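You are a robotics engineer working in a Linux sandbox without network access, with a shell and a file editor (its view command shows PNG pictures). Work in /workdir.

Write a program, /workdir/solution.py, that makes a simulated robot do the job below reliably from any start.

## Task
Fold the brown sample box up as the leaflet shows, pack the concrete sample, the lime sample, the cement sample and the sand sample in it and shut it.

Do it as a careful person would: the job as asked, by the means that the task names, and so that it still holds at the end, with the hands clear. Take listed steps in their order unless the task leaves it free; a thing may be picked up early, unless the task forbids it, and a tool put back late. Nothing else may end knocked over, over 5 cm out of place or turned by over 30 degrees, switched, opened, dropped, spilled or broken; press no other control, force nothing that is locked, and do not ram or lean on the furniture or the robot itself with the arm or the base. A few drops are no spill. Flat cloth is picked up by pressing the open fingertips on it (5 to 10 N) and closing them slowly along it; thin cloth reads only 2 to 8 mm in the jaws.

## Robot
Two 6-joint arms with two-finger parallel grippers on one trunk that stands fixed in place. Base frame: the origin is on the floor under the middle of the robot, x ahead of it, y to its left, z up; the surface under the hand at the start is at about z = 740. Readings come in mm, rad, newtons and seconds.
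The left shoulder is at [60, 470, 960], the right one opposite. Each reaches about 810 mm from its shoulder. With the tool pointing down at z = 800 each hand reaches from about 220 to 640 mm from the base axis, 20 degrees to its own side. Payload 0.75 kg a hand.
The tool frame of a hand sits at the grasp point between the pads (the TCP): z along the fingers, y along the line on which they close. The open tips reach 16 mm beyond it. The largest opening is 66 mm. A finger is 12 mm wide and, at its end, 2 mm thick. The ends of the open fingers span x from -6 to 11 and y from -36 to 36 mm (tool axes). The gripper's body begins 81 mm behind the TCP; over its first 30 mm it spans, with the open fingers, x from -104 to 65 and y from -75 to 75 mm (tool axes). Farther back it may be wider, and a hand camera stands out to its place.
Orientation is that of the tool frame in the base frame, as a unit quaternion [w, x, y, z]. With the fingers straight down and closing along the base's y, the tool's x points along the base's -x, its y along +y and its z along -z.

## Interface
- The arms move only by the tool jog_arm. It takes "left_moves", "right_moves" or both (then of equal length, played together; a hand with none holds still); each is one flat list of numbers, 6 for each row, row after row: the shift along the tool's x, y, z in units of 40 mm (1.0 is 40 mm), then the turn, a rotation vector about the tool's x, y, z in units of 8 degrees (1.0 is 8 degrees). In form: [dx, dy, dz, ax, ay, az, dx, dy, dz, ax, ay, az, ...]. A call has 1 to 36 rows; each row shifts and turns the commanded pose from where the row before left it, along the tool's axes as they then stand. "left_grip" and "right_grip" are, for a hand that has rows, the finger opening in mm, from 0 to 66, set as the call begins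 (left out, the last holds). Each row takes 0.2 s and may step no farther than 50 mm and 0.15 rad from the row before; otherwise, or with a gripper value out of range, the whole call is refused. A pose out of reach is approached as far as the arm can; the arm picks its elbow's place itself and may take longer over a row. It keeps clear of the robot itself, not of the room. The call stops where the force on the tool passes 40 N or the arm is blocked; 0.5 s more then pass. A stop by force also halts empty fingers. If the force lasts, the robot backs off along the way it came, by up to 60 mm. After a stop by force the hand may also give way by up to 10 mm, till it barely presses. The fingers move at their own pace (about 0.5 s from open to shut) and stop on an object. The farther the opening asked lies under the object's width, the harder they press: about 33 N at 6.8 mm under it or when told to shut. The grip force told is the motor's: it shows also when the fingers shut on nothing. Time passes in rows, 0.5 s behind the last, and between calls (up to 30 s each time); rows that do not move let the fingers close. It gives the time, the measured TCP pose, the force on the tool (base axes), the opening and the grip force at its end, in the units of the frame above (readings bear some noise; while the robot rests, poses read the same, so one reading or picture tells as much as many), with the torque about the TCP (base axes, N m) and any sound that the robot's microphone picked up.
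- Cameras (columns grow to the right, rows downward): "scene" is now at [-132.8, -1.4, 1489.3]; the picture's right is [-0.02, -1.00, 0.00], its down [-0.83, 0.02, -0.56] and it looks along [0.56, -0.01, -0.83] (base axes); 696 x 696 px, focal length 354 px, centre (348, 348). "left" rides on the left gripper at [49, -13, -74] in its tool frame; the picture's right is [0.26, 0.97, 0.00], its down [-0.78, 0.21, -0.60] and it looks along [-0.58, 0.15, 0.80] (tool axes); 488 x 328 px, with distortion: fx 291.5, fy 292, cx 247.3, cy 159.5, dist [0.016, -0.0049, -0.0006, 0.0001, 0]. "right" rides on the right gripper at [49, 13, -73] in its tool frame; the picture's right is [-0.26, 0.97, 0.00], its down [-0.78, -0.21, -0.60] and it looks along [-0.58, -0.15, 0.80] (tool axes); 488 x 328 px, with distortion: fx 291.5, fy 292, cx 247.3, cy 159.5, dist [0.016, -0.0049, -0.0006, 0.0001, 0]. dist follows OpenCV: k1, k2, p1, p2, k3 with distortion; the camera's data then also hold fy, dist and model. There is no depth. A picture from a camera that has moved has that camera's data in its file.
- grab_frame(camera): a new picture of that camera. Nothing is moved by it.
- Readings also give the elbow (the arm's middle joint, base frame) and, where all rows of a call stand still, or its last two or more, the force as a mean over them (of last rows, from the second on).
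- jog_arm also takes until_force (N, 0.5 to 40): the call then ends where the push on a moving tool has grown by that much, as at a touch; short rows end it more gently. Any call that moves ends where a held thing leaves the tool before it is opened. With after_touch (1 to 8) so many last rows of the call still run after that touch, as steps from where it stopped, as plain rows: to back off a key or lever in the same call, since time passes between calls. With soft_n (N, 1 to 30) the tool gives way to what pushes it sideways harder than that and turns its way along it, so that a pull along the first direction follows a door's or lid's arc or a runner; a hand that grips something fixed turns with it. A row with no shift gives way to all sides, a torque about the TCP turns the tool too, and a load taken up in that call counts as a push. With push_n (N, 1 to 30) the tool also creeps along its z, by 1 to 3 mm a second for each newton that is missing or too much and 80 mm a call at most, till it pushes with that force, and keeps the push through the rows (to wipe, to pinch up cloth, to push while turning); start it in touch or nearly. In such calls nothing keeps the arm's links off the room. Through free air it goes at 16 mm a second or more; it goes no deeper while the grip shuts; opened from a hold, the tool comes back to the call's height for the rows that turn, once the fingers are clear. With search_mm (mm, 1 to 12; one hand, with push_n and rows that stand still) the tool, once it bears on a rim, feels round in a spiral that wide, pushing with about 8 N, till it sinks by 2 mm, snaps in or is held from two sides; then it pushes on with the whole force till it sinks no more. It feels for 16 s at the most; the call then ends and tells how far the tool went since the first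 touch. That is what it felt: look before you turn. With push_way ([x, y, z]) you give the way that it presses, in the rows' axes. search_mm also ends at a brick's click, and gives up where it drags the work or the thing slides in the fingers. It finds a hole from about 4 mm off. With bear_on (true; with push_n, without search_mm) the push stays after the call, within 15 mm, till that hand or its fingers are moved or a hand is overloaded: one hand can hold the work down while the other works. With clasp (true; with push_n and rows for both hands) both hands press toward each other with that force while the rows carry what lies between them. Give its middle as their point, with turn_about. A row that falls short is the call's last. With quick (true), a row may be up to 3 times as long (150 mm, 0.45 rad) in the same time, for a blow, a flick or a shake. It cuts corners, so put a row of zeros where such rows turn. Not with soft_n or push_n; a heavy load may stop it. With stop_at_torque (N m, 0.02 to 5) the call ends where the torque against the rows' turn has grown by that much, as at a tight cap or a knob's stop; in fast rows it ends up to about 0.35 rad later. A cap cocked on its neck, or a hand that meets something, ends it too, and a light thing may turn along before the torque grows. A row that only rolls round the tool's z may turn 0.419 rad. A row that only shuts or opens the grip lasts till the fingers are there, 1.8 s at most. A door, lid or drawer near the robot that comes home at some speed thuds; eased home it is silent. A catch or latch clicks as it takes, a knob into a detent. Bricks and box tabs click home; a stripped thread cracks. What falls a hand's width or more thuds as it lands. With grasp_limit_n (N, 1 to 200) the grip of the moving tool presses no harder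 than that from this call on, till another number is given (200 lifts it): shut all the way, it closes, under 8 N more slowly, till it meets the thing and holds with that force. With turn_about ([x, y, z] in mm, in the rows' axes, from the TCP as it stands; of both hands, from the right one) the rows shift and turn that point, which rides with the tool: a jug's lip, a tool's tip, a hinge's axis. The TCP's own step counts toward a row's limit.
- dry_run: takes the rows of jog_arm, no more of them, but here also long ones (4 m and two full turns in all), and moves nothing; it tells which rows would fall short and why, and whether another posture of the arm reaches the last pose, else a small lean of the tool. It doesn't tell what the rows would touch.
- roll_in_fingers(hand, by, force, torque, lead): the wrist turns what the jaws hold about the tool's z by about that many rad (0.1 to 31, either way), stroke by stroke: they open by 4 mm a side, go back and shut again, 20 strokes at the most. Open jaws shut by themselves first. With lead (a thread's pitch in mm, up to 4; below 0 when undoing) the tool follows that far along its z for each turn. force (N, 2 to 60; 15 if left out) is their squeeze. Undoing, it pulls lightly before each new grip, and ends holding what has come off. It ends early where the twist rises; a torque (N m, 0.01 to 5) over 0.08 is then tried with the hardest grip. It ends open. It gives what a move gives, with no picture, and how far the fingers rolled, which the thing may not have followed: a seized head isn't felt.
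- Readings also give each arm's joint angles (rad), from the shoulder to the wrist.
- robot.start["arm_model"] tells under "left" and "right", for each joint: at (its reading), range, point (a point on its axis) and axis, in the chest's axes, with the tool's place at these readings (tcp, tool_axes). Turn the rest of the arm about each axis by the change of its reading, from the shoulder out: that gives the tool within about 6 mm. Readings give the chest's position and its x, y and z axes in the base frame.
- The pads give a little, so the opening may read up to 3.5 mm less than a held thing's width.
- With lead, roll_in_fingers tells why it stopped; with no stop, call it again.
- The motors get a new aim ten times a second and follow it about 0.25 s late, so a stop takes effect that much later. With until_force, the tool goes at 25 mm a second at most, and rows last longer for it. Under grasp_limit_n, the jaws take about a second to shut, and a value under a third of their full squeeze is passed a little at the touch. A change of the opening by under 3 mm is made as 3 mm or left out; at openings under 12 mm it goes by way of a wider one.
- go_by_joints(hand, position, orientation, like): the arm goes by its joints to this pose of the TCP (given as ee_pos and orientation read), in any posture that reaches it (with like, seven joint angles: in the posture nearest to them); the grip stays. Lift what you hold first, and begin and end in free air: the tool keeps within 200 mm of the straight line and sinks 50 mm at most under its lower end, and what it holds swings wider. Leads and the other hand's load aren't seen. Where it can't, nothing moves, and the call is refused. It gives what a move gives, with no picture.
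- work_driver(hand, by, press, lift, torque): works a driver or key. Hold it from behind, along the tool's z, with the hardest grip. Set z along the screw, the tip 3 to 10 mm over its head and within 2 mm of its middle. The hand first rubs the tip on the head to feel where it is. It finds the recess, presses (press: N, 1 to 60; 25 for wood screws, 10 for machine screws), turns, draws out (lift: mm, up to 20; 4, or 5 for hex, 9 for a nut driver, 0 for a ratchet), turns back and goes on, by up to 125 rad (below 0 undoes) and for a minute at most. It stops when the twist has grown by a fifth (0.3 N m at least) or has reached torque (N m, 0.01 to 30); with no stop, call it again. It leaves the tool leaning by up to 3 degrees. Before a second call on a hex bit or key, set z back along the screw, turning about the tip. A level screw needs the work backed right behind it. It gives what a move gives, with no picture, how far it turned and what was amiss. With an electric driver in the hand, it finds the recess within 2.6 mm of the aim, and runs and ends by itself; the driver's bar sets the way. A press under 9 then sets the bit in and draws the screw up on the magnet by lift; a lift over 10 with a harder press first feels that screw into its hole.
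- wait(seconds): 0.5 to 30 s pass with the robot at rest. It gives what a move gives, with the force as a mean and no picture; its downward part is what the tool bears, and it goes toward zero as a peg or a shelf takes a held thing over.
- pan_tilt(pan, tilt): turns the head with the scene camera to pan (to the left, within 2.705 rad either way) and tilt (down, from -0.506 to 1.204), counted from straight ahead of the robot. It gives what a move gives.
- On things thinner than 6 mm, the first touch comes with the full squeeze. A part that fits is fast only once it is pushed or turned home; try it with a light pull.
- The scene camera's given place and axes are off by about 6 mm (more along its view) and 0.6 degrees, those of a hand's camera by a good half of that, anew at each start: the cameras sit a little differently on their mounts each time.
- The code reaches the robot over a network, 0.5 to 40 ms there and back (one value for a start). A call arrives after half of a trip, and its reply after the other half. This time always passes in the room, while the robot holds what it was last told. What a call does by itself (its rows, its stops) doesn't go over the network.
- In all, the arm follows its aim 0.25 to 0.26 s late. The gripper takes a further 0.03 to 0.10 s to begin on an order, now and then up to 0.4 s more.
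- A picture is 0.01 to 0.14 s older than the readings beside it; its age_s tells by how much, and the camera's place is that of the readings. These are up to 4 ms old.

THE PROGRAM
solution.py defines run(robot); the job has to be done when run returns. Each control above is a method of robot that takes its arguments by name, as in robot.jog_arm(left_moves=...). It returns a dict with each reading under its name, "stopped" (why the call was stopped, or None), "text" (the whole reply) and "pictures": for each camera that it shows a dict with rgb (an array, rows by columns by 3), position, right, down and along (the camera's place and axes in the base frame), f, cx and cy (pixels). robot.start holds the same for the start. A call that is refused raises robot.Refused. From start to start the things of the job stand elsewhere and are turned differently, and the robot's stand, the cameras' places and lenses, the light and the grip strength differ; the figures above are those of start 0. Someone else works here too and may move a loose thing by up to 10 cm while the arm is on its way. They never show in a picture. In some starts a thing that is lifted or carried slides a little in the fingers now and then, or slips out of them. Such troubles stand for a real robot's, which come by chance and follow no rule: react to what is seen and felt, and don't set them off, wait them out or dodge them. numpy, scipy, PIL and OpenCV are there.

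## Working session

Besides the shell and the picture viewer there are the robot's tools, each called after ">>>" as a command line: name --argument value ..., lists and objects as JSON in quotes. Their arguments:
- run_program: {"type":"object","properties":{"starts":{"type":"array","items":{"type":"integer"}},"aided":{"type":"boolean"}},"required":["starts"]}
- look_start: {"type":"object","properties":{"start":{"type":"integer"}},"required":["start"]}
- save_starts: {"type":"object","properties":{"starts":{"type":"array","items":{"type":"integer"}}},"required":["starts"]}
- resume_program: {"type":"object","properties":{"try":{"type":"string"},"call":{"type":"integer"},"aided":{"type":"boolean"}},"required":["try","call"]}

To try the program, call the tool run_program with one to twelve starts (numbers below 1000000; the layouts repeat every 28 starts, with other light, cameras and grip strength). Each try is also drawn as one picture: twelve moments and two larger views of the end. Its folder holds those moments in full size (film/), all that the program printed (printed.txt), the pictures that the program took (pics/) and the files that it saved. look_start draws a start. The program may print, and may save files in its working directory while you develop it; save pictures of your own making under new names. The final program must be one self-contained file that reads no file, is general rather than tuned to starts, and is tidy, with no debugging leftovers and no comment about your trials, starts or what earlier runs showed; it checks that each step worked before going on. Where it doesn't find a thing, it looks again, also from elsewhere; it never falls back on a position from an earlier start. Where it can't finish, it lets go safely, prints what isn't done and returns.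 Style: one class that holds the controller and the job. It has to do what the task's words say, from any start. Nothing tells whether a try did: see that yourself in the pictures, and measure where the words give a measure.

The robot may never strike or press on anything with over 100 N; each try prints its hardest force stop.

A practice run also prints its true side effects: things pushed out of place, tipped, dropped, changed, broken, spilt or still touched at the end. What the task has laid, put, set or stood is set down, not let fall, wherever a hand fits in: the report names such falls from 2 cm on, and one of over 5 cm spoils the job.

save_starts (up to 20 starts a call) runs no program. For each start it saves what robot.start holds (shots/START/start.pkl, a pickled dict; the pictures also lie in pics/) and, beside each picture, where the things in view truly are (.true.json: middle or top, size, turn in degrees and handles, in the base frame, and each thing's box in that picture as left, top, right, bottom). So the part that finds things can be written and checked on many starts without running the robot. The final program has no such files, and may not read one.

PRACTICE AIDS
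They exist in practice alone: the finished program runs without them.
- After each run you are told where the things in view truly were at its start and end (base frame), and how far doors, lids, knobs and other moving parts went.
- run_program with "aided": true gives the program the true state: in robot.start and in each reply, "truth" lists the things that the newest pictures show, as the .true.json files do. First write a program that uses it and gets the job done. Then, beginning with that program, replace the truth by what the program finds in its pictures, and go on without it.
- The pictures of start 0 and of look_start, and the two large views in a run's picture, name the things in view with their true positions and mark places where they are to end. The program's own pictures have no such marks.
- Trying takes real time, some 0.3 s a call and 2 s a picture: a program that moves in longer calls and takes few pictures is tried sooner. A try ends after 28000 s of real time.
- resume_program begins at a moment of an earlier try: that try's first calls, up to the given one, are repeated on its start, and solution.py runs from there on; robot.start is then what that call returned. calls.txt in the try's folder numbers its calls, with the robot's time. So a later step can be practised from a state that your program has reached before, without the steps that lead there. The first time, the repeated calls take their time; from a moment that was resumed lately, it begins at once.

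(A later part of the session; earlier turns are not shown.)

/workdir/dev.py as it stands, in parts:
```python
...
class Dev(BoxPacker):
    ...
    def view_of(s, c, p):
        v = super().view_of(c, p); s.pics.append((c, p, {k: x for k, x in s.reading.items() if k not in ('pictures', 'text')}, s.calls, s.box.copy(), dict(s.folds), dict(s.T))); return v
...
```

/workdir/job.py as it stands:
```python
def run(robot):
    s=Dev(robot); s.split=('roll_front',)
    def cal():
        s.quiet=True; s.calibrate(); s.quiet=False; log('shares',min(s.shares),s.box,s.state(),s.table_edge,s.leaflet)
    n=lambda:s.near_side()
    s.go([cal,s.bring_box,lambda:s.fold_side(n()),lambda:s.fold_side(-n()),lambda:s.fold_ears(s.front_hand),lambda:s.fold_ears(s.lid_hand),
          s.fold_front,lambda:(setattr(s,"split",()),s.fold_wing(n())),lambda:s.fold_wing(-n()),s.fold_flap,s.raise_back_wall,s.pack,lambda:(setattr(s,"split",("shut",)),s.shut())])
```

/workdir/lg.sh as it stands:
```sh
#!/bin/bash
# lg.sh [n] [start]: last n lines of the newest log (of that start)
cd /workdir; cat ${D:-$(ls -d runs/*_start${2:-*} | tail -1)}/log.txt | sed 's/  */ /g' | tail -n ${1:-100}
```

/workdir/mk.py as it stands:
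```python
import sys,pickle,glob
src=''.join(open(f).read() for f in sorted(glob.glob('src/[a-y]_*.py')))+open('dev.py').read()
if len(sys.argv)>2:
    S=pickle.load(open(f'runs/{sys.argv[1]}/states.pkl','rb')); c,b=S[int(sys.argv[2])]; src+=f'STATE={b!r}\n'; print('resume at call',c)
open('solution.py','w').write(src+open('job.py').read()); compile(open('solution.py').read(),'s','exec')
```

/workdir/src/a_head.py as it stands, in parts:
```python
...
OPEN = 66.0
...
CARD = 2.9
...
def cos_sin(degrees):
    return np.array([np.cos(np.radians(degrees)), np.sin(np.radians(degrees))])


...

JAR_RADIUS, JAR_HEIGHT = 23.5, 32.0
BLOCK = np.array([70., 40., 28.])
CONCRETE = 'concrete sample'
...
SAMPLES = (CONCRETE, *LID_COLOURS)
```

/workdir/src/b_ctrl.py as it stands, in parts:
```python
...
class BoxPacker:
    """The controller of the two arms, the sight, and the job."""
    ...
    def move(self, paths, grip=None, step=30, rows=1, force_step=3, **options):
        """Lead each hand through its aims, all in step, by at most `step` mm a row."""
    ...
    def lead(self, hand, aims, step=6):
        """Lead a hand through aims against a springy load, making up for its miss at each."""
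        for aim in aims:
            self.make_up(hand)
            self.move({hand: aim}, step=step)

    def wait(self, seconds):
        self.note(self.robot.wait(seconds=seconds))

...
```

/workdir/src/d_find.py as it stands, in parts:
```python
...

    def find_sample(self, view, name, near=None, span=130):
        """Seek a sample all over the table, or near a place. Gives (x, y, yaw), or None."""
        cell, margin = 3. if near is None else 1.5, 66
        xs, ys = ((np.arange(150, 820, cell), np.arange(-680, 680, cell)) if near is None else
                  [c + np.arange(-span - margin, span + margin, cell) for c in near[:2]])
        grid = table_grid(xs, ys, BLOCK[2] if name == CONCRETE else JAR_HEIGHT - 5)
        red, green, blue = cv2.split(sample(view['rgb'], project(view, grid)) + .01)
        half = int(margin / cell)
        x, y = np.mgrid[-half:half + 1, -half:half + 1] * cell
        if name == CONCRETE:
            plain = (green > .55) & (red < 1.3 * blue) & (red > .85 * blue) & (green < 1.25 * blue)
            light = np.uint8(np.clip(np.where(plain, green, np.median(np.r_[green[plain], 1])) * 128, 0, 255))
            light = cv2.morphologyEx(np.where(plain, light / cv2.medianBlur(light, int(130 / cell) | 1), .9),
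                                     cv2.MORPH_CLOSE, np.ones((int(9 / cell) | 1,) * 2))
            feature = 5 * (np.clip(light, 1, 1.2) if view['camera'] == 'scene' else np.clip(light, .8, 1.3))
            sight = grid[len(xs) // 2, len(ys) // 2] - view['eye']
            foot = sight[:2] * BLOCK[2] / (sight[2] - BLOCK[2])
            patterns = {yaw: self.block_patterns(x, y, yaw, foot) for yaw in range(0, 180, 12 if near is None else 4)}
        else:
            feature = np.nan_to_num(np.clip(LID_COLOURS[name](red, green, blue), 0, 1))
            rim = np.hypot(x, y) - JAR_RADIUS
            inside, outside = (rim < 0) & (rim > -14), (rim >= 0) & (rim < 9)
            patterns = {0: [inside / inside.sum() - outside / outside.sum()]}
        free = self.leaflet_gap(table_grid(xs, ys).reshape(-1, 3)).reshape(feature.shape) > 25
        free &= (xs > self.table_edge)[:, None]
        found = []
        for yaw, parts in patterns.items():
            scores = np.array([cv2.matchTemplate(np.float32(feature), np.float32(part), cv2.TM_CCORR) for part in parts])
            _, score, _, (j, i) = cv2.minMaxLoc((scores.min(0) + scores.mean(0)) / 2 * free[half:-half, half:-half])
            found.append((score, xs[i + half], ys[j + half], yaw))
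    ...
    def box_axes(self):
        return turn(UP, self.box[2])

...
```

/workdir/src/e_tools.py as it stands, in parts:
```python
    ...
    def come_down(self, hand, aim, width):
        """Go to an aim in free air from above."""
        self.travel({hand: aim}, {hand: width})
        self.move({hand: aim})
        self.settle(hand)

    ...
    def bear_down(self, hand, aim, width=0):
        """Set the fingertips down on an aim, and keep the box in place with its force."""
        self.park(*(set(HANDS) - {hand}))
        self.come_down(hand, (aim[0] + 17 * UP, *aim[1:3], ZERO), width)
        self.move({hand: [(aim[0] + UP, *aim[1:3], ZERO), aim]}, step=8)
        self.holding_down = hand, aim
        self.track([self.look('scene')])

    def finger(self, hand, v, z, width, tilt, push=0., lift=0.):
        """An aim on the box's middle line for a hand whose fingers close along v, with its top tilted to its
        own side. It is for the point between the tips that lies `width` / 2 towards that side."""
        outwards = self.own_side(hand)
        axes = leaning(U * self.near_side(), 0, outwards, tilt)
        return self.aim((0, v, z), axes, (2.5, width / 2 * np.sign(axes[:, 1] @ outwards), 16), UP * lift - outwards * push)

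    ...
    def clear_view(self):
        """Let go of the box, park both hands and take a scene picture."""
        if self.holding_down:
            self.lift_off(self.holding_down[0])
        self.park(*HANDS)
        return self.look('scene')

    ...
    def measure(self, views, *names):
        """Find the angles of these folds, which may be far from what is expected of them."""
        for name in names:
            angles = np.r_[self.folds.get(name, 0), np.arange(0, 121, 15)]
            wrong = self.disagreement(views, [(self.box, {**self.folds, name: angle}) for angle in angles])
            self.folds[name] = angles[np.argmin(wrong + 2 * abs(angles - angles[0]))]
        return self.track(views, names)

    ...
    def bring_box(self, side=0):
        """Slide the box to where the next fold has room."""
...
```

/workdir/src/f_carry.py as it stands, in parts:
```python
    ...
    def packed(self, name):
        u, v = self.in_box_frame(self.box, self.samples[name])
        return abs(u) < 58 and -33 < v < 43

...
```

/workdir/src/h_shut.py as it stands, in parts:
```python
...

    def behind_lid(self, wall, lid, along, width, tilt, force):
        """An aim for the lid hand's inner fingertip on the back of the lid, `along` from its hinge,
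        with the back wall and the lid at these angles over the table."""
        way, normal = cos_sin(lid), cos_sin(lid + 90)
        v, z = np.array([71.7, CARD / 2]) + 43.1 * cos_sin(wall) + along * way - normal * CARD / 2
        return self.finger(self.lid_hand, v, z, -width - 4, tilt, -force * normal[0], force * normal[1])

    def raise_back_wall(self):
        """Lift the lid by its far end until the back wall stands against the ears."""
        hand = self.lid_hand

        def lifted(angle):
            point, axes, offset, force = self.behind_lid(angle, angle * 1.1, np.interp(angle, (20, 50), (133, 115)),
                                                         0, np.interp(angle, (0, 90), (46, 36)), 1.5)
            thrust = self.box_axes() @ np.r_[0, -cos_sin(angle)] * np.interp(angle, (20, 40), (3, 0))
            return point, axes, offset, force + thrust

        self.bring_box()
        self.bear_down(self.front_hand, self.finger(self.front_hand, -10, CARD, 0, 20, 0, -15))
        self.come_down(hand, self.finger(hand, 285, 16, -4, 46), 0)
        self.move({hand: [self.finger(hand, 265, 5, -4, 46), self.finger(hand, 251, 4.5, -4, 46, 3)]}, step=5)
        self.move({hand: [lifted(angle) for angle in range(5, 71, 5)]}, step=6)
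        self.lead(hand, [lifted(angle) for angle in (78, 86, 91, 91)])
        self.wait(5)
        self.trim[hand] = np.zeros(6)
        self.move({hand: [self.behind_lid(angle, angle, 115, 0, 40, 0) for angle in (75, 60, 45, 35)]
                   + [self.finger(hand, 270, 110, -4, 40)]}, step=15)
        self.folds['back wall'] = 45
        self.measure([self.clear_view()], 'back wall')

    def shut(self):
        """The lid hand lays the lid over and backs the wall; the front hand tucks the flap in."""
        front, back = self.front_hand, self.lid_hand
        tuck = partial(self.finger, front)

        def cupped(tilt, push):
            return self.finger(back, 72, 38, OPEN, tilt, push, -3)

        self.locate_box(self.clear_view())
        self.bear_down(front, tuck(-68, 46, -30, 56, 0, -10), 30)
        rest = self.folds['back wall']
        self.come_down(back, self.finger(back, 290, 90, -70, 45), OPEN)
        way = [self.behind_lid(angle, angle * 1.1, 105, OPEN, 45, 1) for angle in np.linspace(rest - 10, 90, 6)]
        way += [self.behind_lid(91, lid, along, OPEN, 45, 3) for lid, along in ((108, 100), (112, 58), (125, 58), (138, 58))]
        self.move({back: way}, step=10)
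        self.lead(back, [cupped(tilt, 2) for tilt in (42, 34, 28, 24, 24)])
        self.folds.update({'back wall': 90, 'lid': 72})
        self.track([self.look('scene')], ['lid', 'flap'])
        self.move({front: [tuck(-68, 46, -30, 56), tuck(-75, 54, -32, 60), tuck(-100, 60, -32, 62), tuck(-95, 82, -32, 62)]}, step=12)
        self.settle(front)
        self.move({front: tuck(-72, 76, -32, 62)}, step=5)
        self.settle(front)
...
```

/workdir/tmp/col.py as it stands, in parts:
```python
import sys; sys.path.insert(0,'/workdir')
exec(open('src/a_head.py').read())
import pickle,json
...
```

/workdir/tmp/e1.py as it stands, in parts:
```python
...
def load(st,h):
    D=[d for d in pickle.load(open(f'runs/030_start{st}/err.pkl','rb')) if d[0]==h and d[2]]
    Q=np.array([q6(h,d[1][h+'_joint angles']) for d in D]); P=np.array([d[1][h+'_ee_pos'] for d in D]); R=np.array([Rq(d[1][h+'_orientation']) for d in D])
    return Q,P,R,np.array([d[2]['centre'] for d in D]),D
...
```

View /workdir/runs/046_start17/film.png

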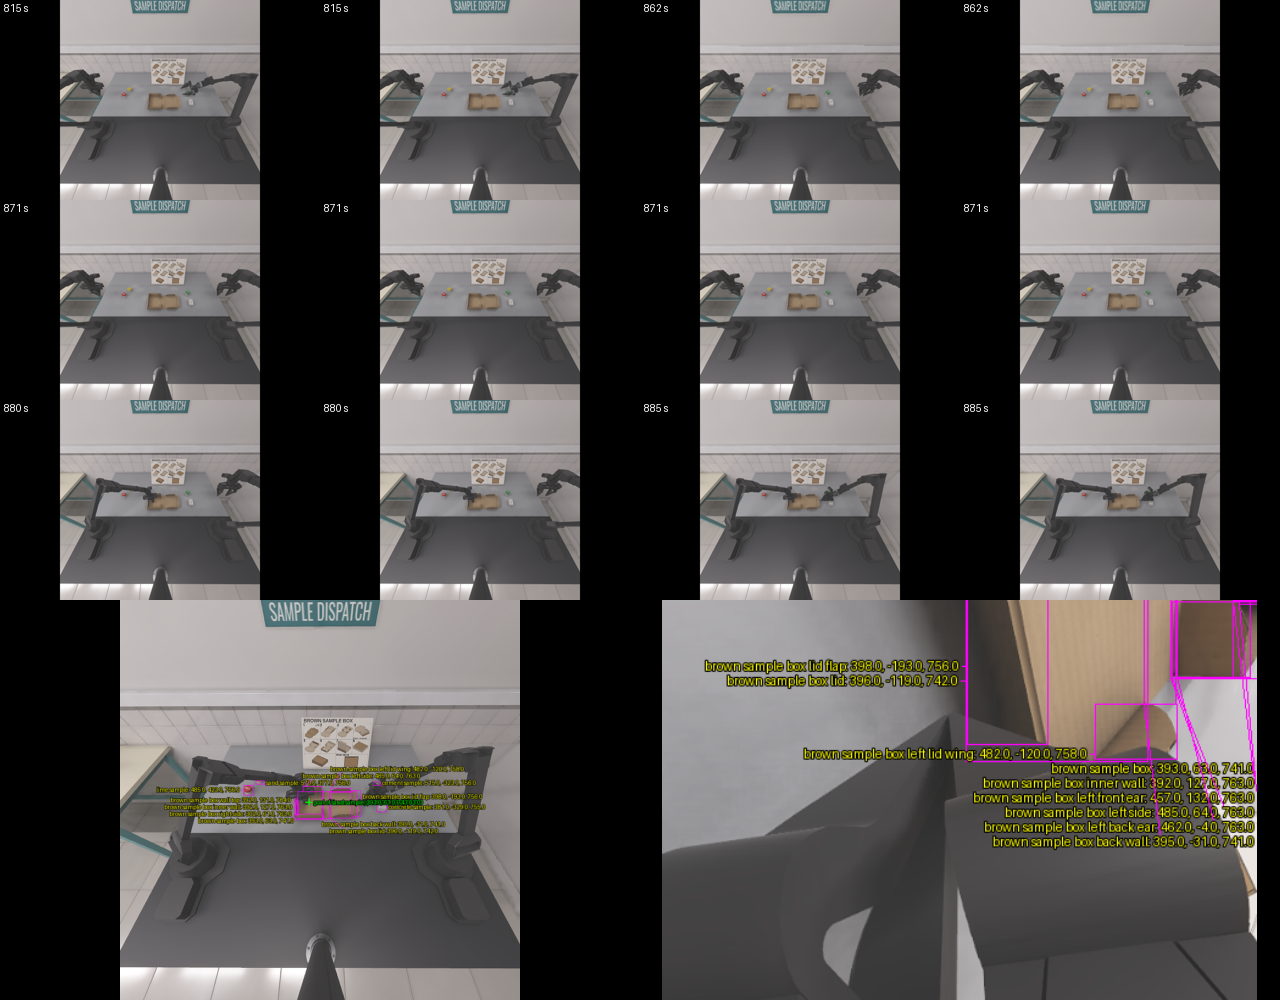

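```bash
cd /workdir && python3 - <<'E'
p='src/h_shut.py'; s=open(p).read()
a=s.index("    def behind_lid"); b=s.index("    def shut(self)")
s=s[:a]+'''    def behind_lid(self, wall, lid, along, width, tilt, force):
        """An aim for a fingertip of the lid hand on the back of the lid, `along` from its hinge,
        with the back wall and the lid at these angles over the table."""
        way, normal = cos_sin(lid), cos_sin(lid + 90)
        v, z = np.array([71.7, CARD / 2]) + 43.1 * cos_sin(wall) + along * way - normal * CARD / 2
        return self.finger(self.lid_hand, v, z, width, tilt, -force * normal[0], force * normal[1])

    def raise_back_wall(self):
        """Lift the lid by its far end until the back wall stands against the ears."""
        hand = self.lid_hand

        def lifted(angle, force=1.5):
            point, axes, offset, lift = self.behind_lid(angle, angle * 1.1, np.interp(angle, (20, 50), (133, 115)),
                                                        OPEN, np.interp(angle, (0, 30, 90), (34, 44, 30)), force)
            thrust = self.box_axes() @ np.r_[0, -cos_sin(angle)] * np.interp(angle, (20, 40), (2 * force, 0))
            return point, axes, offset, lift + thrust

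        self.bring_box()
        self.bear_down(self.front_hand, self.finger(self.front_hand, -10, CARD, 0, 20, 0, -15))
        self.come_down(hand, self.finger(hand, 280, 16, OPEN, 34), OPEN)
        self.move({hand: [self.finger(hand, 263, 5, OPEN, 34), self.finger(hand, 251, 4, OPEN, 34, 3)]}, step=5)
        self.move({hand: [lifted(angle) for angle in range(5, 71, 5)]}, step=6)
        self.lead(hand, [lifted(angle) for angle in (78, 86, 91, 91)])
        self.wait(5)
        self.trim[hand] = np.zeros(6)
        self.move({hand: [lifted(angle, 0) for angle in (75, 60, 45, 35)] + [self.finger(hand, 270, 110, OPEN, 34)]}, step=15)
        self.folds['back wall'] = 45
        self.measure([self.clear_view()], 'back wall')

'''+s[b:]
s=s.replace("self.behind_lid(angle, angle * 1.1, 105, OPEN, 45, 1)","self.behind_lid(angle, angle * 1.1, 105, -70, 45, 1)").replace("self.behind_lid(91, lid, along, OPEN, 45, 3)","self.behind_lid(91, lid, along, -70, 45, 3)")
open(p,'w').write(s)
E
sed -i 's/s.fold_flap,s.raise_back_wall/s.fold_flap,lambda:(setattr(s,"split",("raise_back_wall",)),s.raise_back_wall())/' job.py; python3 mk.py 045_start17 10
```

```text
resume at call 475
```

>>> resume_program --try "045_start17" --call 475 --aided true

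```text
start 17: the program ran to its end; ended at 1106 s after 169 calls; force stops 0; side effects: none; picture: runs/047_start17/film.png
truly, at the start (base frame, mm): brown sample box middle [391.0, 48.0, 741.0], turned 176.0 degrees; concrete sample middle [378.0, -331.0, 754.0], turned 176.0 degrees; brown sample box inside top [391.0, 46.0, 743.0], turned 176.0 degrees; lime sample middle [557.0, 234.0, 756.0], turned 34.0 degrees; cement sample middle [508.0, -288.0, 756.0], turned -67.0 degrees; sand sample middle [570.0, 377.0, 756.0], turned -175.0 degrees; brown sample box lid middle [377.0, -133.0, 741.0], turned to 0.0 degrees (shut 90.0, open 0.0); brown sample box lid flap middle [371.0, -216.0, 741.0], turned to 0.0 degrees (shut 90.0, open 0.0); brown sample box wall top middle [400.0, 166.0, 741.0], turned to -0.0 degrees (shut 90.0, open 0.0); brown sample box inner wall middle [402.0, 190.0, 741.0], turned to 0.0 degrees (shut 90.0, open 0.0); brown sample box front wall middle [398.0, 141.0, 741.0], turned to -0.0 degrees (shut 90.0, open 0.0); brown sample box left lid wing middle [480.0, -143.0, 741.0], turned to 0.0 degrees (shut 90.0, open 0.0); brown sample box right front ear middle [285.0, 152.0, 741.0], turned to -0.0 degrees (shut 90.0, open 0.0); brown sample box right lid wing middle [274.0, -128.0, 741.0], turned to 0.0 degrees (shut 90.0, open 0.0); brown sample box back wall middle [384.0, -45.0, 741.0], turned to -0.0 degrees (shut 90.0, open 0.0); brown sample box left front ear middle [511.0, 135.0, 741.0], turned to -0.0 degrees (shut 90.0, open 0.0)
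truly, at the end (base frame, mm): brown sample box middle [393.0, 64.0, 741.0], turned -179.0 degrees; concrete sample middle [350.0, 38.0, 757.0], turned 179.0 degrees; brown sample box inside top [393.0, 62.0, 743.0], turned -179.0 degrees; lime sample middle [352.0, 89.0, 759.0], turned -27.0 degrees; cement sample middle [428.0, 91.0, 759.0], turned -52.0 degrees; sand sample middle [432.0, 35.0, 759.0], turned 110.0 degrees; brown sample box lid flap middle [398.0, -172.0, 818.0], turned to 57.9 degrees (shut 90.0, open 0.0); brown sample box wall top middle [391.0, 132.0, 784.0], turned to 91.4 degrees (shut 90.0, open 0.0); brown sample box inner wall middle [391.0, 129.0, 763.0], turned to 87.6 degrees (shut 90.0, open 0.0); brown sample box right lid wing middle [307.0, -108.0, 787.0], turned to 83.0 degrees (shut 90.0, open 0.0)
truly, parts that move: brown sample box lid turns from 90 (shut) to 0 (open) degrees: 0 at the start, 0 to 76.8 on the way, 26.3 at the end; brown sample box lid flap turns from 90 (shut) to 0 (open) degrees: 0 at the start, 0 to 82.3 on the way, 57.9 at the end; brown sample box wall top turns from 90 (shut) to 0 (open) degrees: -0 at the start, -0 to 91.5 on the way, 91.4 at the end; brown sample box inner wall turns from 90 (shut) to 0 (open) degrees: 0 at the start, 0 to 87.6 on the way, 87.6 at the end; brown sample box front wall turns from 90 (shut) to 0 (open) degrees: -0 at the start, -0 to 89.3 on the way, 89.3 at the end; brown sample box left lid wing turns from 90 (shut) to 0 (open) degrees: 0 at the start, 0 to 96.3 on the way, 96.2 at the end; brown sample box right front ear turns from 90 (shut) to 0 (open) degrees: -0 at the start, -0 to -0 on the way, -0 at the end; brown sample box right lid wing turns from 90 (shut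) to 0 (open) degrees: 0 at the start, 0 to 83 on the way, 83 at the end
```

```bash
cd /workdir && ./lg.sh 200 | grep -v "carry\|lift_off" | cut -c1-150
```

```text
=== stage 10 after call 475
track ['scene'] 1.00 [398.1 64.5 181.3] 
[879] bear_down l(-1,-11,2)e(-1,-1,-1)w0F(0,1,17) 
track ['scene'] 1.01 [399. 64.2 181.1] 
[886] raise_back_wall r(-1,263,6)e(-1,0,1) 
[887] raise_back_wall r(0,251,6)e(0,0,2)F(5,7,4) fl=62 
[889] raise_back_wall r(0,249,17)e(0,1,0)F(-6,4,-5) fl=78 lid=3 bw=1 
[890] raise_back_wall r(0,245,33)e(0,0,0)F(-6,6,-3) fl=82 lid=7 bw=3 
[891] raise_back_wall r(-1,241,51)e(-1,-1,2)F(-6,5,-2) box(393,64,-179.0,t0) lid=10 bw=7 
[892] raise_back_wall r(-1,234,68)e(-1,-2,4)F(0,5,-3) lid=13 bw=11 
[893] raise_back_wall r(-2,226,83)e(-2,-1,5)F(0,7,-2) lid=19 bw=12 
[894] raise_back_wall r(-2,216,97)e(-2,0,6)F(-1,4,-2) box(394,64,-179.0,t0) fl=79 lid=26 
[895] raise_back_wall r(-2,205,106)e(-2,0,4)F(1,5,-1) lid=37 bw=8 
[896] raise_back_wall r(-2,191,117)e(-2,-1,4)F(1,3,-2) fl=76 lid=46 bw=6 
[898] raise_back_wall r(-2,178,127)e(-2,-2,7)F(4,4,1) fl=70 lid=50 bw=9 
[899] raise_back_wall r(-2,165,133)e(-2,-1,5)F(5,6,2) fl=69 lid=57 
[900] raise_back_wall r(0,153,140)e(0,-2,4)F(5,5,0) fl=67 lid=60 bw=10 
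[901] raise_back_wall r(1,138,147)e(1,-3,3)F(4,6,0) lid=64 
[902] raise_back_wall r(2,124,151)e(2,-4,2)F(5,6,0) lid=68 
[903] raise_back_wall r(3,109,155)e(3,-5,1)F(5,6,0) lid=72 
[904] lead r(1,89,159)e(1,-2,1)F(6,7,0) bw=9 lid=77 
[906] lead r(4,66,158)e(4,-1,-1)F(6,6,0) bw=0 lid=32 fl=62 
[907] lead r(0,53,157)e(0,1,-1)F(7,6,-1) 
[908] lead r(1,51,157)e(1,-1,-1)F(6,7,-1) 
wait5 
[915] raise_back_wall r(2,103,141)e(2,4,-15) 
[916] raise_back_wall r(2,145,130)e(2,4,-13) 
[917] raise_back_wall r(2,182,110)e(2,2,-11) 
[918] raise_back_wall r(6,208,92)e(6,3,-10) fl=60 lid=28 
[920] raise_back_wall r(5,272,101)e(5,2,-9) fl=58 lid=26 
track ['scene'] 0.92 [396.6 67.8 179.7] back wall=23 
=== stage 11 after call 517
track ['scene'] 0.92 [396.5 68. 179.4] 
track ['scene'] 0.93 [396.2 67.9 179.6] 
track ['scene'] 0.92 [396.6 67.9 179.5] 
track ['scene'] 0.91 [396.4 68. 179.5] 
track ['scene'] 0.92 [395.8 68. 179.7] 
track ['scene'] 0.95 [395.8 68.3 179.7] 
travel box(393,64,-179.0,t0) 
track ['scene'] 0.92 [395.6 67.4 179.7] 
Traceback (most recent call last):
 File "solution.py", line 1528, in go
 if f: s.attempt(f) if getattr(s, 'retry', 0) else f()
 ~^^
 File "solution.py", line 1155, in pack
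 raise RuntimeError('the samples do not all stand in the box')
RuntimeError: the samples do not all stand in the box
```

```bash
cd /workdir && cat tmp/load.py; cat tmp/blk.py; cat mont.py; ./lg.sh 200 | grep  "carry" | cut -c1-100 | awk 'NR%1==0' | tail -32
```

```text
import sys,pickle,json,time,glob; sys.path.insert(0,'/workdir')
exec(''.join(open(f).read() for f in sorted(glob.glob('/workdir/src/[a-y]_*.py'))))
np.set_printoptions(precision=2,suppress=True,linewidth=200)
class Fake:
    def __init__(s,n): s.start=pickle.load(open(f'/workdir/shots/{n}/start.pkl','rb'))
def truth(n):
    T={}
    for f in glob.glob(f'/workdir/shots/{n}/pics/*.true.json'):
        t=json.load(open(f)); t=t if isinstance(t,list) else t['things']; T.update({x['name']:x for x in t})
    return T
exec(open('/workdir/tmp/load.py').read())
run=sys.argv[1]
P=pickle.load(open(f'/workdir/runs/{run}/pics.pkl','rb')); S=pickle.load(open(f'/workdir/runs/{run}/states.pkl','rb'))
b=BoxPacker.__new__(BoxPacker); b.__dict__.update(pickle.loads(S[max(S)][1]))
for c,p,r,n,box,folds,T in P[-int(sys.argv[2]):]:
    b.reading=r; v=b.view_of(c,p); t=np.array([*T['concrete sample']['centre'][:2],0])
    print(c,n,b.find_sample(v,CONCRETE,t,110),b.score,t)
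xs,ys=[c+np.arange(-118,118,1.5) for c in t[:2]]
g=table_grid(xs,ys,28); col=sample(v['rgb'],project(v,g)); print(v['eye'],v['axes'][:,2],arm_links('right',v['q'])[1][:,2])
cv2.imwrite('/workdir/tmp/m.png',cv2.resize(np.nan_to_num(np.clip((col.min(2)-.8)*500,0,255)).astype(np.uint8),None,fx=3,fy=3))
print(np.nan_to_num(col.min(2))[::12,78].round(2))
import sys,glob
from PIL import Image, ImageDraw
def mont(files,out,cols=3,scale=1.0,rot=False,crop=None):
    ims=[]
    for f in files:
        im=Image.open(f).convert('RGB')
        if crop: im=im.crop(crop)
        if rot: im=im.rotate(180)
        if scale!=1: im=im.resize((int(im.width*scale),int(im.height*scale)),Image.LANCZOS)
        ImageDraw.Draw(im).text((3,3),f.split('/')[-1],fill=(255,0,0))
        ims.append(im)
    w=max(i.width for i in ims);h=max(i.height for i in ims)
    W=Image.new('RGB',(w*min(cols,len(ims)),h*((len(ims)+cols-1)//cols)))
    for i,im in enumerate(ims): W.paste(im,(w*(i%cols),h*(i//cols)))
    W.save(out)
if __name__=='__main__':
    import argparse
    a=argparse.ArgumentParser();a.add_argument('f',nargs='+');a.add_argument('-o',default='/workdir/tmp/m.png');a.add_argument('-c',type=int,default=3);a.add_argument('-s',type=float,default=1);a.add_argument('-r',action='store_true');a.add_argument('-k',type=int,nargs=4)
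    a=a.parse_args(); mont(a.f,a.o,a.c,a.s,a.r,a.k)
[1000] carry r(-135,383,60)e(1,1,-2)w44 
[1009] carry r(-42,34,40)e(-2,1,4)w44 
[1012] carry r(-40,34,20)e(0,1,-1)w44F(0,2,4) 
[1013] carry r(-39,34,18)e(1,1,-4)w54F(4,4,2) 
[1014] carry r(-39,32,76)e(1,-1,-4)w54 
[1024] carry l(-7,13,83)e(5,-3,-11) 
[1026] carry l(-34,41,40)e(5,-4,-13) BE-=90 
[1029] carry l(-45,50,23)e(-2,1,4) 
[1031] carry l(-46,52,24)e(-3,3,5)w45 
[1032] carry l(-45,48,59)e(-2,-1,-3)w45 
[1038] carry l(-41,-22,38)e(-1,1,2)w45 
[1040] carry l(-40,-23,24)e(0,0,2)w45F(1,-1,6) 
[1042] carry l(-39,-25,21)e(1,-2,-1)w55F(3,-2,1) 
[1043] carry l(-40,-25,78)e(0,-2,-2)w55 
[1052] carry l(-41,-68,91)e(3,-3,-8) 
[1054] carry l(-36,-33,44)e(4,-2,-10) 
[1057] carry l(-41,-32,20)e(-1,-2,1) 
[1059] carry l(-41,-32,19)e(-1,-2,0)w46 
[1060] carry l(-40,-32,58)e(0,-2,-4)w46 
[1064] carry l(-41,-22,36)e(-1,1,0)w46 
[1067] carry l(-38,-24,20)e(2,-1,-2)w46F(-1,1,2) 
[1068] carry l(-38,-24,20)e(2,-1,-2)w56F(-1,1,2) 
[1070] carry l(-37,-24,77)e(3,-1,-3)w56 
[1078] carry l(-131,-322,84)e(6,0,-10) 
[1080] carry l(-164,-314,43)e(7,-1,-10) 
[1083] carry l(-178,-309,22)e(-2,2,3) 
[1086] carry l(-180,-309,22)e(-4,2,3)w46 
[1087] carry l(-176,-311,60)e(0,0,-2)w46 
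[1095] carry l(-42,33,41)e(-2,0,5)w46 
[1098] carry l(-42,34,27)e(-2,1,5)w46F(4,-3,8) 
[1100] carry l(-40,33,22)e(0,0,0)w56F(2,-3,2) 
[1101] carry l(-40,31,75)e(0,-2,-5)w56 
```

```bash
cd /workdir && ./lg.sh 200 | sed -n '/stage 11/,$p' | cut -c1-100 | head -48; python3 - <<'E'
exec(open('/workdir/tmp/load.py').read())
run='047_start17'
P=pickle.load(open(f'/workdir/runs/{run}/pics.pkl','rb')); S=pickle.load(open(f'/workdir/runs/{run}/states.pkl','rb'))
b=BoxPacker.__new__(BoxPacker); b.__dict__.update(pickle.loads(S[max(S)][1]))
for i,(c,p,r,n,box,folds,T) in enumerate(P):
    b.reading=r; v=b.view_of(c,p); o=f'{i} {c} '
    for k in SAMPLES:
        t=np.array([*T[k]['centre'][:2],0.]); f=b.find_sample(v,k,t,60)
        o+=f"{k[:4]}({t[0]:.0f},{t[1]:.0f}) "+('-' if f is None else f'e({f[0]-t[0]:.0f},{f[1]-t[1]:.0f})s{b.score:.2f}')+' | '
    print(o)
E
```

```text
=== stage 11 after call 517
track ['scene'] 0.92 [396.5 68. 179.4] 
[930] carry r(62,395,84)e(4,2,-4) 
[932] carry r(23,399,48)e(6,2,-5) 
[934] carry r(7,397,19)e(-1,-1,0) 
[937] carry r(4,396,19)e(-3,-1,0)w39 
[938] carry r(6,397,63)e(-1,0,1)w39 
[947] carry r(35,25,42)e(-2,-2,6)w39 
[950] carry r(37,28,21)e(0,1,-1)w39F(2,6,4) 
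[951] carry r(37,27,21)e(0,0,-1)w49F(-1,-5,0) 
[953] carry r(39,27,75)e(2,0,-5)w49 
track ['scene'] 0.93 [396.2 67.9 179.6] 
[962] carry l(-55,-357,92)e(5,0,-7) 
[964] carry l(-85,-356,45)e(6,1,-9) 
[967] carry l(-90,-359,20)e(1,-2,1) 
[969] carry l(-92,-358,19)e(-1,-2,0)w46 
[970] carry l(-93,-359,63)e(-2,-2,1)w46 
[978] carry l(38,-22,36)e(1,1,1)w46 
[981] carry l(37,-23,24)e(0,0,2)w46F(2,-2,11) 
[982] carry l(39,-24,19)e(2,-1,-2)w56F(2,-1,2) 
[984] carry l(38,-24,78)e(1,-1,-2)w56 
track ['scene'] 0.92 [396.6 67.9 179.5] 
[992] carry r(-70,422,73)e(7,2,-7) 
[994] carry r(-117,390,43)e(6,0,-8) 
[996] carry r(-136,383,20)e(0,0,1) 
[999] carry r(-137,383,20)e(-1,0,1)w44 
[1000] carry r(-135,383,60)e(1,1,-2)w44 
[1009] carry r(-42,34,40)e(-2,1,4)w44 
[1012] carry r(-40,34,20)e(0,1,-1)w44F(0,2,4) 
[1013] carry r(-39,34,18)e(1,1,-4)w54F(4,4,2) 
[1014] carry r(-39,32,76)e(1,-1,-4)w54 
track ['scene'] 0.91 [396.4 68. 179.5] 
[1024] carry l(-7,13,83)e(5,-3,-11) 
[1026] carry l(-34,41,40)e(5,-4,-13) BE-=90 
[1029] carry l(-45,50,23)e(-2,1,4) 
[1031] carry l(-46,52,24)e(-3,3,5)w45 
[1032] carry l(-45,48,59)e(-2,-1,-3)w45 
[1038] carry l(-41,-22,38)e(-1,1,2)w45 
[1040] carry l(-40,-23,24)e(0,0,2)w45F(1,-1,6) 
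[1042] carry l(-39,-25,21)e(1,-2,-1)w55F(3,-2,1) 
[1043] carry l(-40,-25,78)e(0,-2,-2)w55 
track ['scene'] 0.92 [395.8 68. 179.7] 
[1052] carry l(-41,-68,91)e(3,-3,-8) 
[1054] carry l(-36,-33,44)e(4,-2,-10) 
[1057] carry l(-41,-32,20)e(-1,-2,1) 
[1059] carry l(-41,-32,19)e(-1,-2,0)w46 
[1060] carry l(-40,-32,58)e(0,-2,-4)w46 
[1064] carry l(-41,-22,36)e(-1,1,0)w46 
0 scene conc(378,-331) e(8,0)s0.78 | lime(485,423) e(4,2)s0.58 | ceme(515,-323) e(6,0)s0.59 | sand(570,377) e(3,2)s0.74 | 
1 scene conc(378,-331) e(8,0)s0.76 | lime(485,423) e(4,2)s0.59 | ceme(515,-323) e(6,2)s0.59 | sand(570,377) e(3,2)s0.74 | 
2 scene conc(378,-331) e(8,0)s0.76 | lime(485,423) e(4,2)s0.57 | ceme(515,-323) e(6,2)s0.60 | sand(570,377) - | 
3 scene conc(378,-331) e(8,0)s0.75 | lime(485,423) e(3,0)s0.59 | ceme(515,-323) e(6,2)s0.60 | sand(570,377) e(3,2)s0.74 | 
4 scene conc(378,-331) e(8,-2)s0.74 | lime(485,423) e(4,2)s0.58 | ceme(515,-323) e(6,0)s0.60 | sand(570,377) e(3,2)s0.74 | 
5 right conc(378,-331) e(8,2)s0.77 | lime(485,423) - | ceme(515,-323) e(-3,3)s0.64 | sand(570,377) - | 
6 scene conc(351,39) e(8,2)s0.92 | lime(485,423) e(3,0)s0.57 | ceme(515,-323) e(6,0)s0.60 | sand(570,377) e(3,2)s0.74 | 
7 left conc(351,39) - | lime(485,423) e(6,0)s0.77 | ceme(515,-323) - | sand(570,377) e(6,0)s0.68 | 
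8 scene conc(351,39) e(8,2)s0.92 | lime(353,90) e(6,2)s0.56 | ceme(515,-323) e(6,0)s0.60 | sand(570,377) e(4,2)s0.73 | 
9 right conc(351,39) - | lime(353,90) - | ceme(515,-323) e(15,8)s0.60 | sand(570,377) - | 
10 scene conc(351,39) e(8,2)s0.92 | lime(353,90) e(6,2)s0.56 | ceme(429,22) e(8,2)s0.72 | sand(570,377) e(3,2)s0.74 | 
11 left conc(351,39) - | lime(353,90) - | ceme(429,22) e(10,-3)s0.67 | sand(570,377) - | 
12 scene conc(351,39) e(8,2)s0.94 | lime(353,90) e(6,2)s0.55 | ceme(431,100) e(9,3)s0.68 | sand(570,377) e(3,2)s0.74 | 
13 left conc(351,39) e(3,-3)s0.36 | lime(353,90) - | ceme(431,100) e(6,-3)s0.84 | sand(570,377) - | 
14 scene conc(351,39) e(8,2)s0.94 | lime(353,90) e(6,2)s0.55 | ceme(429,92) e(8,2)s0.69 | sand(570,377) e(3,2)s0.74 | 
15 left conc(351,39) - | lime(353,90) - | ceme(429,92) - | sand(570,377) e(4,2)s0.81 | 
16 scene conc(350,38) e(8,2)s0.93 | lime(352,89) e(8,3)s0.53 | ceme(428,91) e(9,3)s0.69 | sand(432,35) e(4,2)s0.57 | 
```

```bash
cd /workdir && python3 - <<'E'
exec(open('/workdir/tmp/load.py').read())
run='047_start17'
P=pickle.load(open(f'/workdir/runs/{run}/pics.pkl','rb'))
ims=[P[i][1]['rgb'] for i in (5,7,9,11,13,15)]
cv2.imwrite('tmp/m.png',np.vstack([np.hstack(ims[:3]),np.hstack(ims[3:])])[...,::-1])
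E
```

```text
(no output)
```

View /workdir/tmp/m.png

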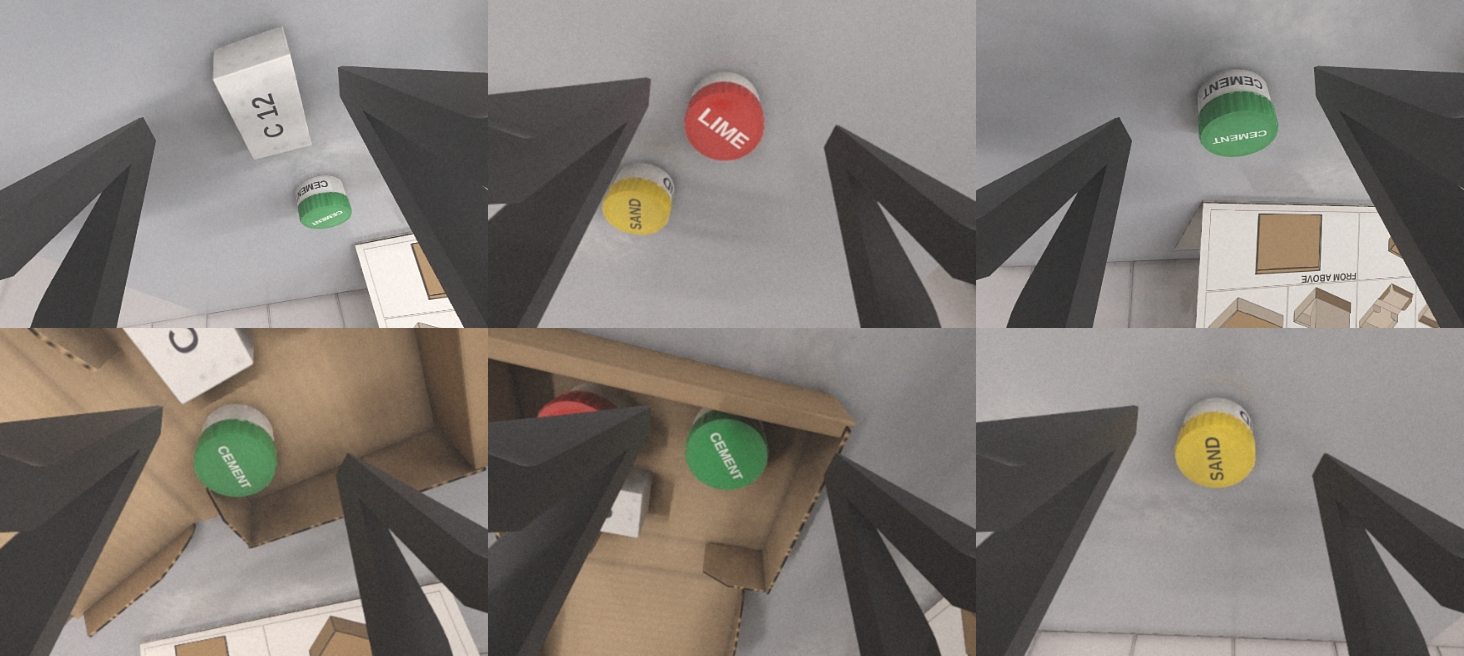

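```bash
cd /workdir && python3 - <<'E'
p='src/d_find.py'; s=open(p).read()
p='src/c_sight.py' if 'def find_sample' not in s else p; s=open(p).read()
s=s.replace("BLOCK[2] if name == CONCRETE else JAR_HEIGHT - 5)","BLOCK[2] if name == CONCRETE else JAR_HEIGHT - JAR_LID / 2)")
s=s.replace("""        x, y = np.mgrid[-half:half + 1, -half:half + 1] * cell
        if name == CONCRETE:""","""        x, y = np.mgrid[-half:half + 1, -half:half + 1] * cell
        sight = grid[len(xs) // 2, len(ys) // 2] - view['eye']
        if name == CONCRETE:""")
s=s.replace("""            sight = grid[len(xs) // 2, len(ys) // 2] - view['eye']
            foot = sight""","""            foot = sight""")
s=s.replace("""            rim = np.hypot(x, y) - JAR_RADIUS
""","""            skirt = sight[:2] / sight[2] * JAR_LID
            rim = np.min([np.hypot(x - skirt[0] * t, y - skirt[1] * t) for t in np.linspace(-.5, .5, 5)], 0) - JAR_RADIUS
""")
open(p,'w').write(s)
p='src/a_head.py'; s=open(p).read()
s=s.replace("JAR_RADIUS, JAR_HEIGHT = 23.5, 32.0","JAR_RADIUS, JAR_HEIGHT, JAR_LID = 23.5, 32.0, 13.0")
open(p,'w').write(s)
p='src/f_carry.py'; s=open(p).read()
s=s.replace("return abs(u) < 58 and -33 < v < 43","return abs(u) < 72 and -50 < v < 50")
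open(p,'w').write(s)
p='src/h_shut.py'; s=open(p).read()
a=s.index("    def raise_back_wall"); b=s.index("    def shut(self)")
s=s[:a]+'''    def raise_back_wall(self):
        """Lift the lid by its flap until there is room for a finger under it, then push it up until
        the back wall stands against the ears."""
        hand = self.lid_hand

        def by_flap(angle, force):
            point, axes, offset, lift = self.behind_lid(angle * .85, angle * 1.05, 134 + angle / 10, OPEN, 34 + angle / 5, force)
            return point, axes, offset, lift - self.box_axes() @ np.r_[0, cos_sin(angle)] * force * np.interp(angle, (5, 20), (1.5, .5))

        def under(angle, force):
            return self.behind_lid(angle, angle + 9 * force, 116, OPEN, np.interp(angle, (30, 90), (45, 30)), force)

        self.bring_box()
        self.bear_down(self.front_hand, self.finger(self.front_hand, -10, CARD, 0, 20, 0, -15))
        if self.folds.get('back wall', 0) < 12:
            self.come_down(hand, self.finger(hand, 280, 16, OPEN, 34), OPEN)
            self.move({hand: [self.finger(hand, 263, 5, OPEN, 34), self.finger(hand, 251, 3, OPEN, 34, 2)]}, step=5)
            self.move({hand: [by_flap(angle, 1.2) for angle in range(5, 56, 5)]}, step=6)
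            self.move({hand: [by_flap(angle, 0) for angle in (45, 35, 25)] + [self.finger(hand, 262, 40, OPEN, 45)]}, step=12)
        else:
            self.come_down(hand, self.finger(hand, 275, 40, OPEN, 45), OPEN)
        self.move({hand: under(12, 0)}, step=8)
        self.move({hand: [under(angle, min(angle / 50, 1.2)) for angle in range(20, 71, 10)]}, step=8)
        self.lead(hand, [under(angle, 1.2) for angle in (78, 86, 91, 91)])
        self.wait(5)
        self.trim[hand] = np.zeros(6)
        self.move({hand: [under(angle, 0) for angle in (80, 65, 50, 35)] + [self.finger(hand, 275, 90, OPEN, 40)]}, step=15)
        self.folds['back wall'] = 42
        self.measure([self.clear_view()], 'back wall', 'lid')

'''+s[b:]
open(p,'w').write(s)
E
cat > tmp/jar.py <<'E'
exec(open('/workdir/tmp/load.py').read())
run=sys.argv[1]
P=pickle.load(open(f'/workdir/runs/{run}/pics.pkl','rb')); S=pickle.load(open(f'/workdir/runs/{run}/states.pkl','rb'))
b=BoxPacker.__new__(BoxPacker); b.__dict__.update(pickle.loads(S[max(S)][1]))
for i,(c,p,r,n,box,folds,T) in enumerate(P):
    if i<int(sys.argv[2]): continue
    b.reading=r; v=b.view_of(c,p); o=f'{i} {c} '
    for k in SAMPLES:
        t=np.array([*T[k]['centre'][:2],0.]); f=b.find_sample(v,k,t,60)
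        o+=f"{k[:4]} "+('-' if f is None else f'e({f[0]-t[0]:.0f},{f[1]-t[1]:.0f})s{b.score:.2f}')+' | '
    print(o)
E
python3 tmp/jar.py 047_start17 4; python3 mk.py 045_start17 10
```

```text
4 scene conc e(8,-2)s0.74 | lime e(6,3)s0.61 | ceme e(8,0)s0.69 | sand e(6,3)s0.70 | 
5 right conc e(8,2)s0.77 | lime - | ceme e(12,2)s0.82 | sand - | 
6 scene conc e(8,2)s0.92 | lime e(6,3)s0.60 | ceme e(8,0)s0.70 | sand e(6,3)s0.71 | 
7 left conc - | lime e(6,0)s0.82 | ceme - | sand e(4,2)s0.86 | 
8 scene conc e(8,2)s0.92 | lime e(9,2)s0.63 | ceme e(8,0)s0.70 | sand e(6,3)s0.71 | 
9 right conc - | lime - | ceme e(9,4)s0.87 | sand - | 
10 scene conc e(8,2)s0.92 | lime e(8,2)s0.62 | ceme e(9,2)s0.82 | sand e(6,3)s0.70 | 
11 left conc - | lime - | ceme e(9,-2)s0.91 | sand - | 
12 scene conc e(8,2)s0.94 | lime e(9,2)s0.63 | ceme e(9,3)s0.82 | sand e(6,3)s0.70 | 
13 left conc e(3,-3)s0.36 | lime - | ceme e(4,-3)s0.87 | sand - | 
14 scene conc e(8,2)s0.94 | lime e(9,2)s0.63 | ceme e(9,2)s0.82 | sand e(6,3)s0.70 | 
15 left conc - | lime - | ceme - | sand e(4,2)s0.90 | 
16 scene conc e(8,2)s0.93 | lime e(9,3)s0.63 | ceme e(9,3)s0.82 | sand e(10,2)s0.70 | 
resume at call 475
```

>>> resume_program --try "045_start17" --call 475 --aided true

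```text
start 17: the program ran to its end; ended at 1075 s after 147 calls; force stops 1, the hardest at 46 N; side effects: parcel roll is still touched; picture: runs/048_start17/film.png
truly, at the start (base frame, mm): brown sample box middle [391.0, 48.0, 741.0], turned 176.0 degrees; concrete sample middle [378.0, -331.0, 754.0], turned 176.0 degrees; brown sample box inside top [391.0, 46.0, 743.0], turned 176.0 degrees; lime sample middle [557.0, 234.0, 756.0], turned 34.0 degrees; cement sample middle [508.0, -288.0, 756.0], turned -67.0 degrees; sand sample middle [570.0, 377.0, 756.0], turned -175.0 degrees; brown sample box lid middle [377.0, -133.0, 741.0], turned to 0.0 degrees (shut 90.0, open 0.0); brown sample box lid flap middle [371.0, -216.0, 741.0], turned to 0.0 degrees (shut 90.0, open 0.0); brown sample box wall top middle [400.0, 166.0, 741.0], turned to -0.0 degrees (shut 90.0, open 0.0); brown sample box inner wall middle [402.0, 190.0, 741.0], turned to 0.0 degrees (shut 90.0, open 0.0); brown sample box front wall middle [398.0, 141.0, 741.0], turned to -0.0 degrees (shut 90.0, open 0.0); brown sample box left lid wing middle [480.0, -143.0, 741.0], turned to 0.0 degrees (shut 90.0, open 0.0); brown sample box right front ear middle [285.0, 152.0, 741.0], turned to -0.0 degrees (shut 90.0, open 0.0); brown sample box right lid wing middle [274.0, -128.0, 741.0], turned to 0.0 degrees (shut 90.0, open 0.0); brown sample box back wall middle [384.0, -45.0, 741.0], turned to -0.0 degrees (shut 90.0, open 0.0); brown sample box left front ear middle [511.0, 135.0, 741.0], turned to -0.0 degrees (shut 90.0, open 0.0)
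truly, at the end (base frame, mm): brown sample box middle [393.0, 60.0, 741.0], turned 180.0 degrees; concrete sample middle [353.0, 33.0, 757.0], turned -180.0 degrees; brown sample box inside top [393.0, 58.0, 743.0], turned 180.0 degrees; lime sample middle [355.0, 78.0, 759.0], turned -27.0 degrees; cement sample middle [432.0, 20.0, 759.0], turned -7.0 degrees; sand sample middle [434.0, 87.0, 759.0], turned 112.0 degrees; brown sample box wall top middle [393.0, 129.0, 784.0], turned to 91.4 degrees (shut 90.0, open 0.0); brown sample box inner wall middle [393.0, 125.0, 763.0], turned to 87.6 degrees (shut 90.0, open 0.0); brown sample box lid flap middle [392.0, -196.0, 768.0], turned to 55.3 degrees (shut 90.0, open 0.0); brown sample box left front ear middle [457.0, 128.0, 763.0], turned to 89.6 degrees (shut 90.0, open 0.0); brown sample box lid middle [392.0, -121.0, 750.0], turned to -2.4 degrees (shut 90.0, open 0.0); brown sample box right side middle [301.0, 60.0, 763.0], turned to 89.3 degrees (shut 90.0, open 0.0); brown sample box left side middle [484.0, 60.0, 763.0], turned to 89.3 degrees (shut 90.0, open 0.0); brown sample box left lid wing middle [478.0, -123.0, 766.0], turned to 96.2 degrees (shut 90.0, open 0.0); brown sample box right lid wing middle [303.0, -123.0, 766.0], turned to 82.9 degrees (shut 90.0, open 0.0); brown sample box left back ear middle [460.0, -8.0, 763.0], turned to 90.6 degrees (shut 90.0, open 0.0)
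truly, parts that move: brown sample box lid turns from 90 (shut) to 0 (open) degrees: 0 at the start, -2.6 to 13.9 on the way, -2.4 at the end; brown sample box lid flap turns from 90 (shut) to 0 (open) degrees: 0 at the start, 0 to 81.5 on the way, 55.3 at the end; brown sample box wall top turns from 90 (shut) to 0 (open) degrees: -0 at the start, -0 to 91.5 on the way, 91.4 at the end; brown sample box inner wall turns from 90 (shut) to 0 (open) degrees: 0 at the start, 0 to 87.7 on the way, 87.6 at the end; brown sample box front wall turns from 90 (shut) to 0 (open) degrees: -0 at the start, -0 to -0 on the way, -0 at the end; brown sample box left lid wing turns from 90 (shut) to 0 (open) degrees: 0 at the start, 0 to 96.3 on the way, 96.2 at the end; brown sample box right front ear turns from 90 (shut) to 0 (open) degrees: -0 at the start, -0 to -0 on the way, -0 at the end; brown sample box right lid wing turns from 90 (shut) to 0 (open) degrees: 0 at the start, 0 to 83 on the way, 82.9 at the end
```

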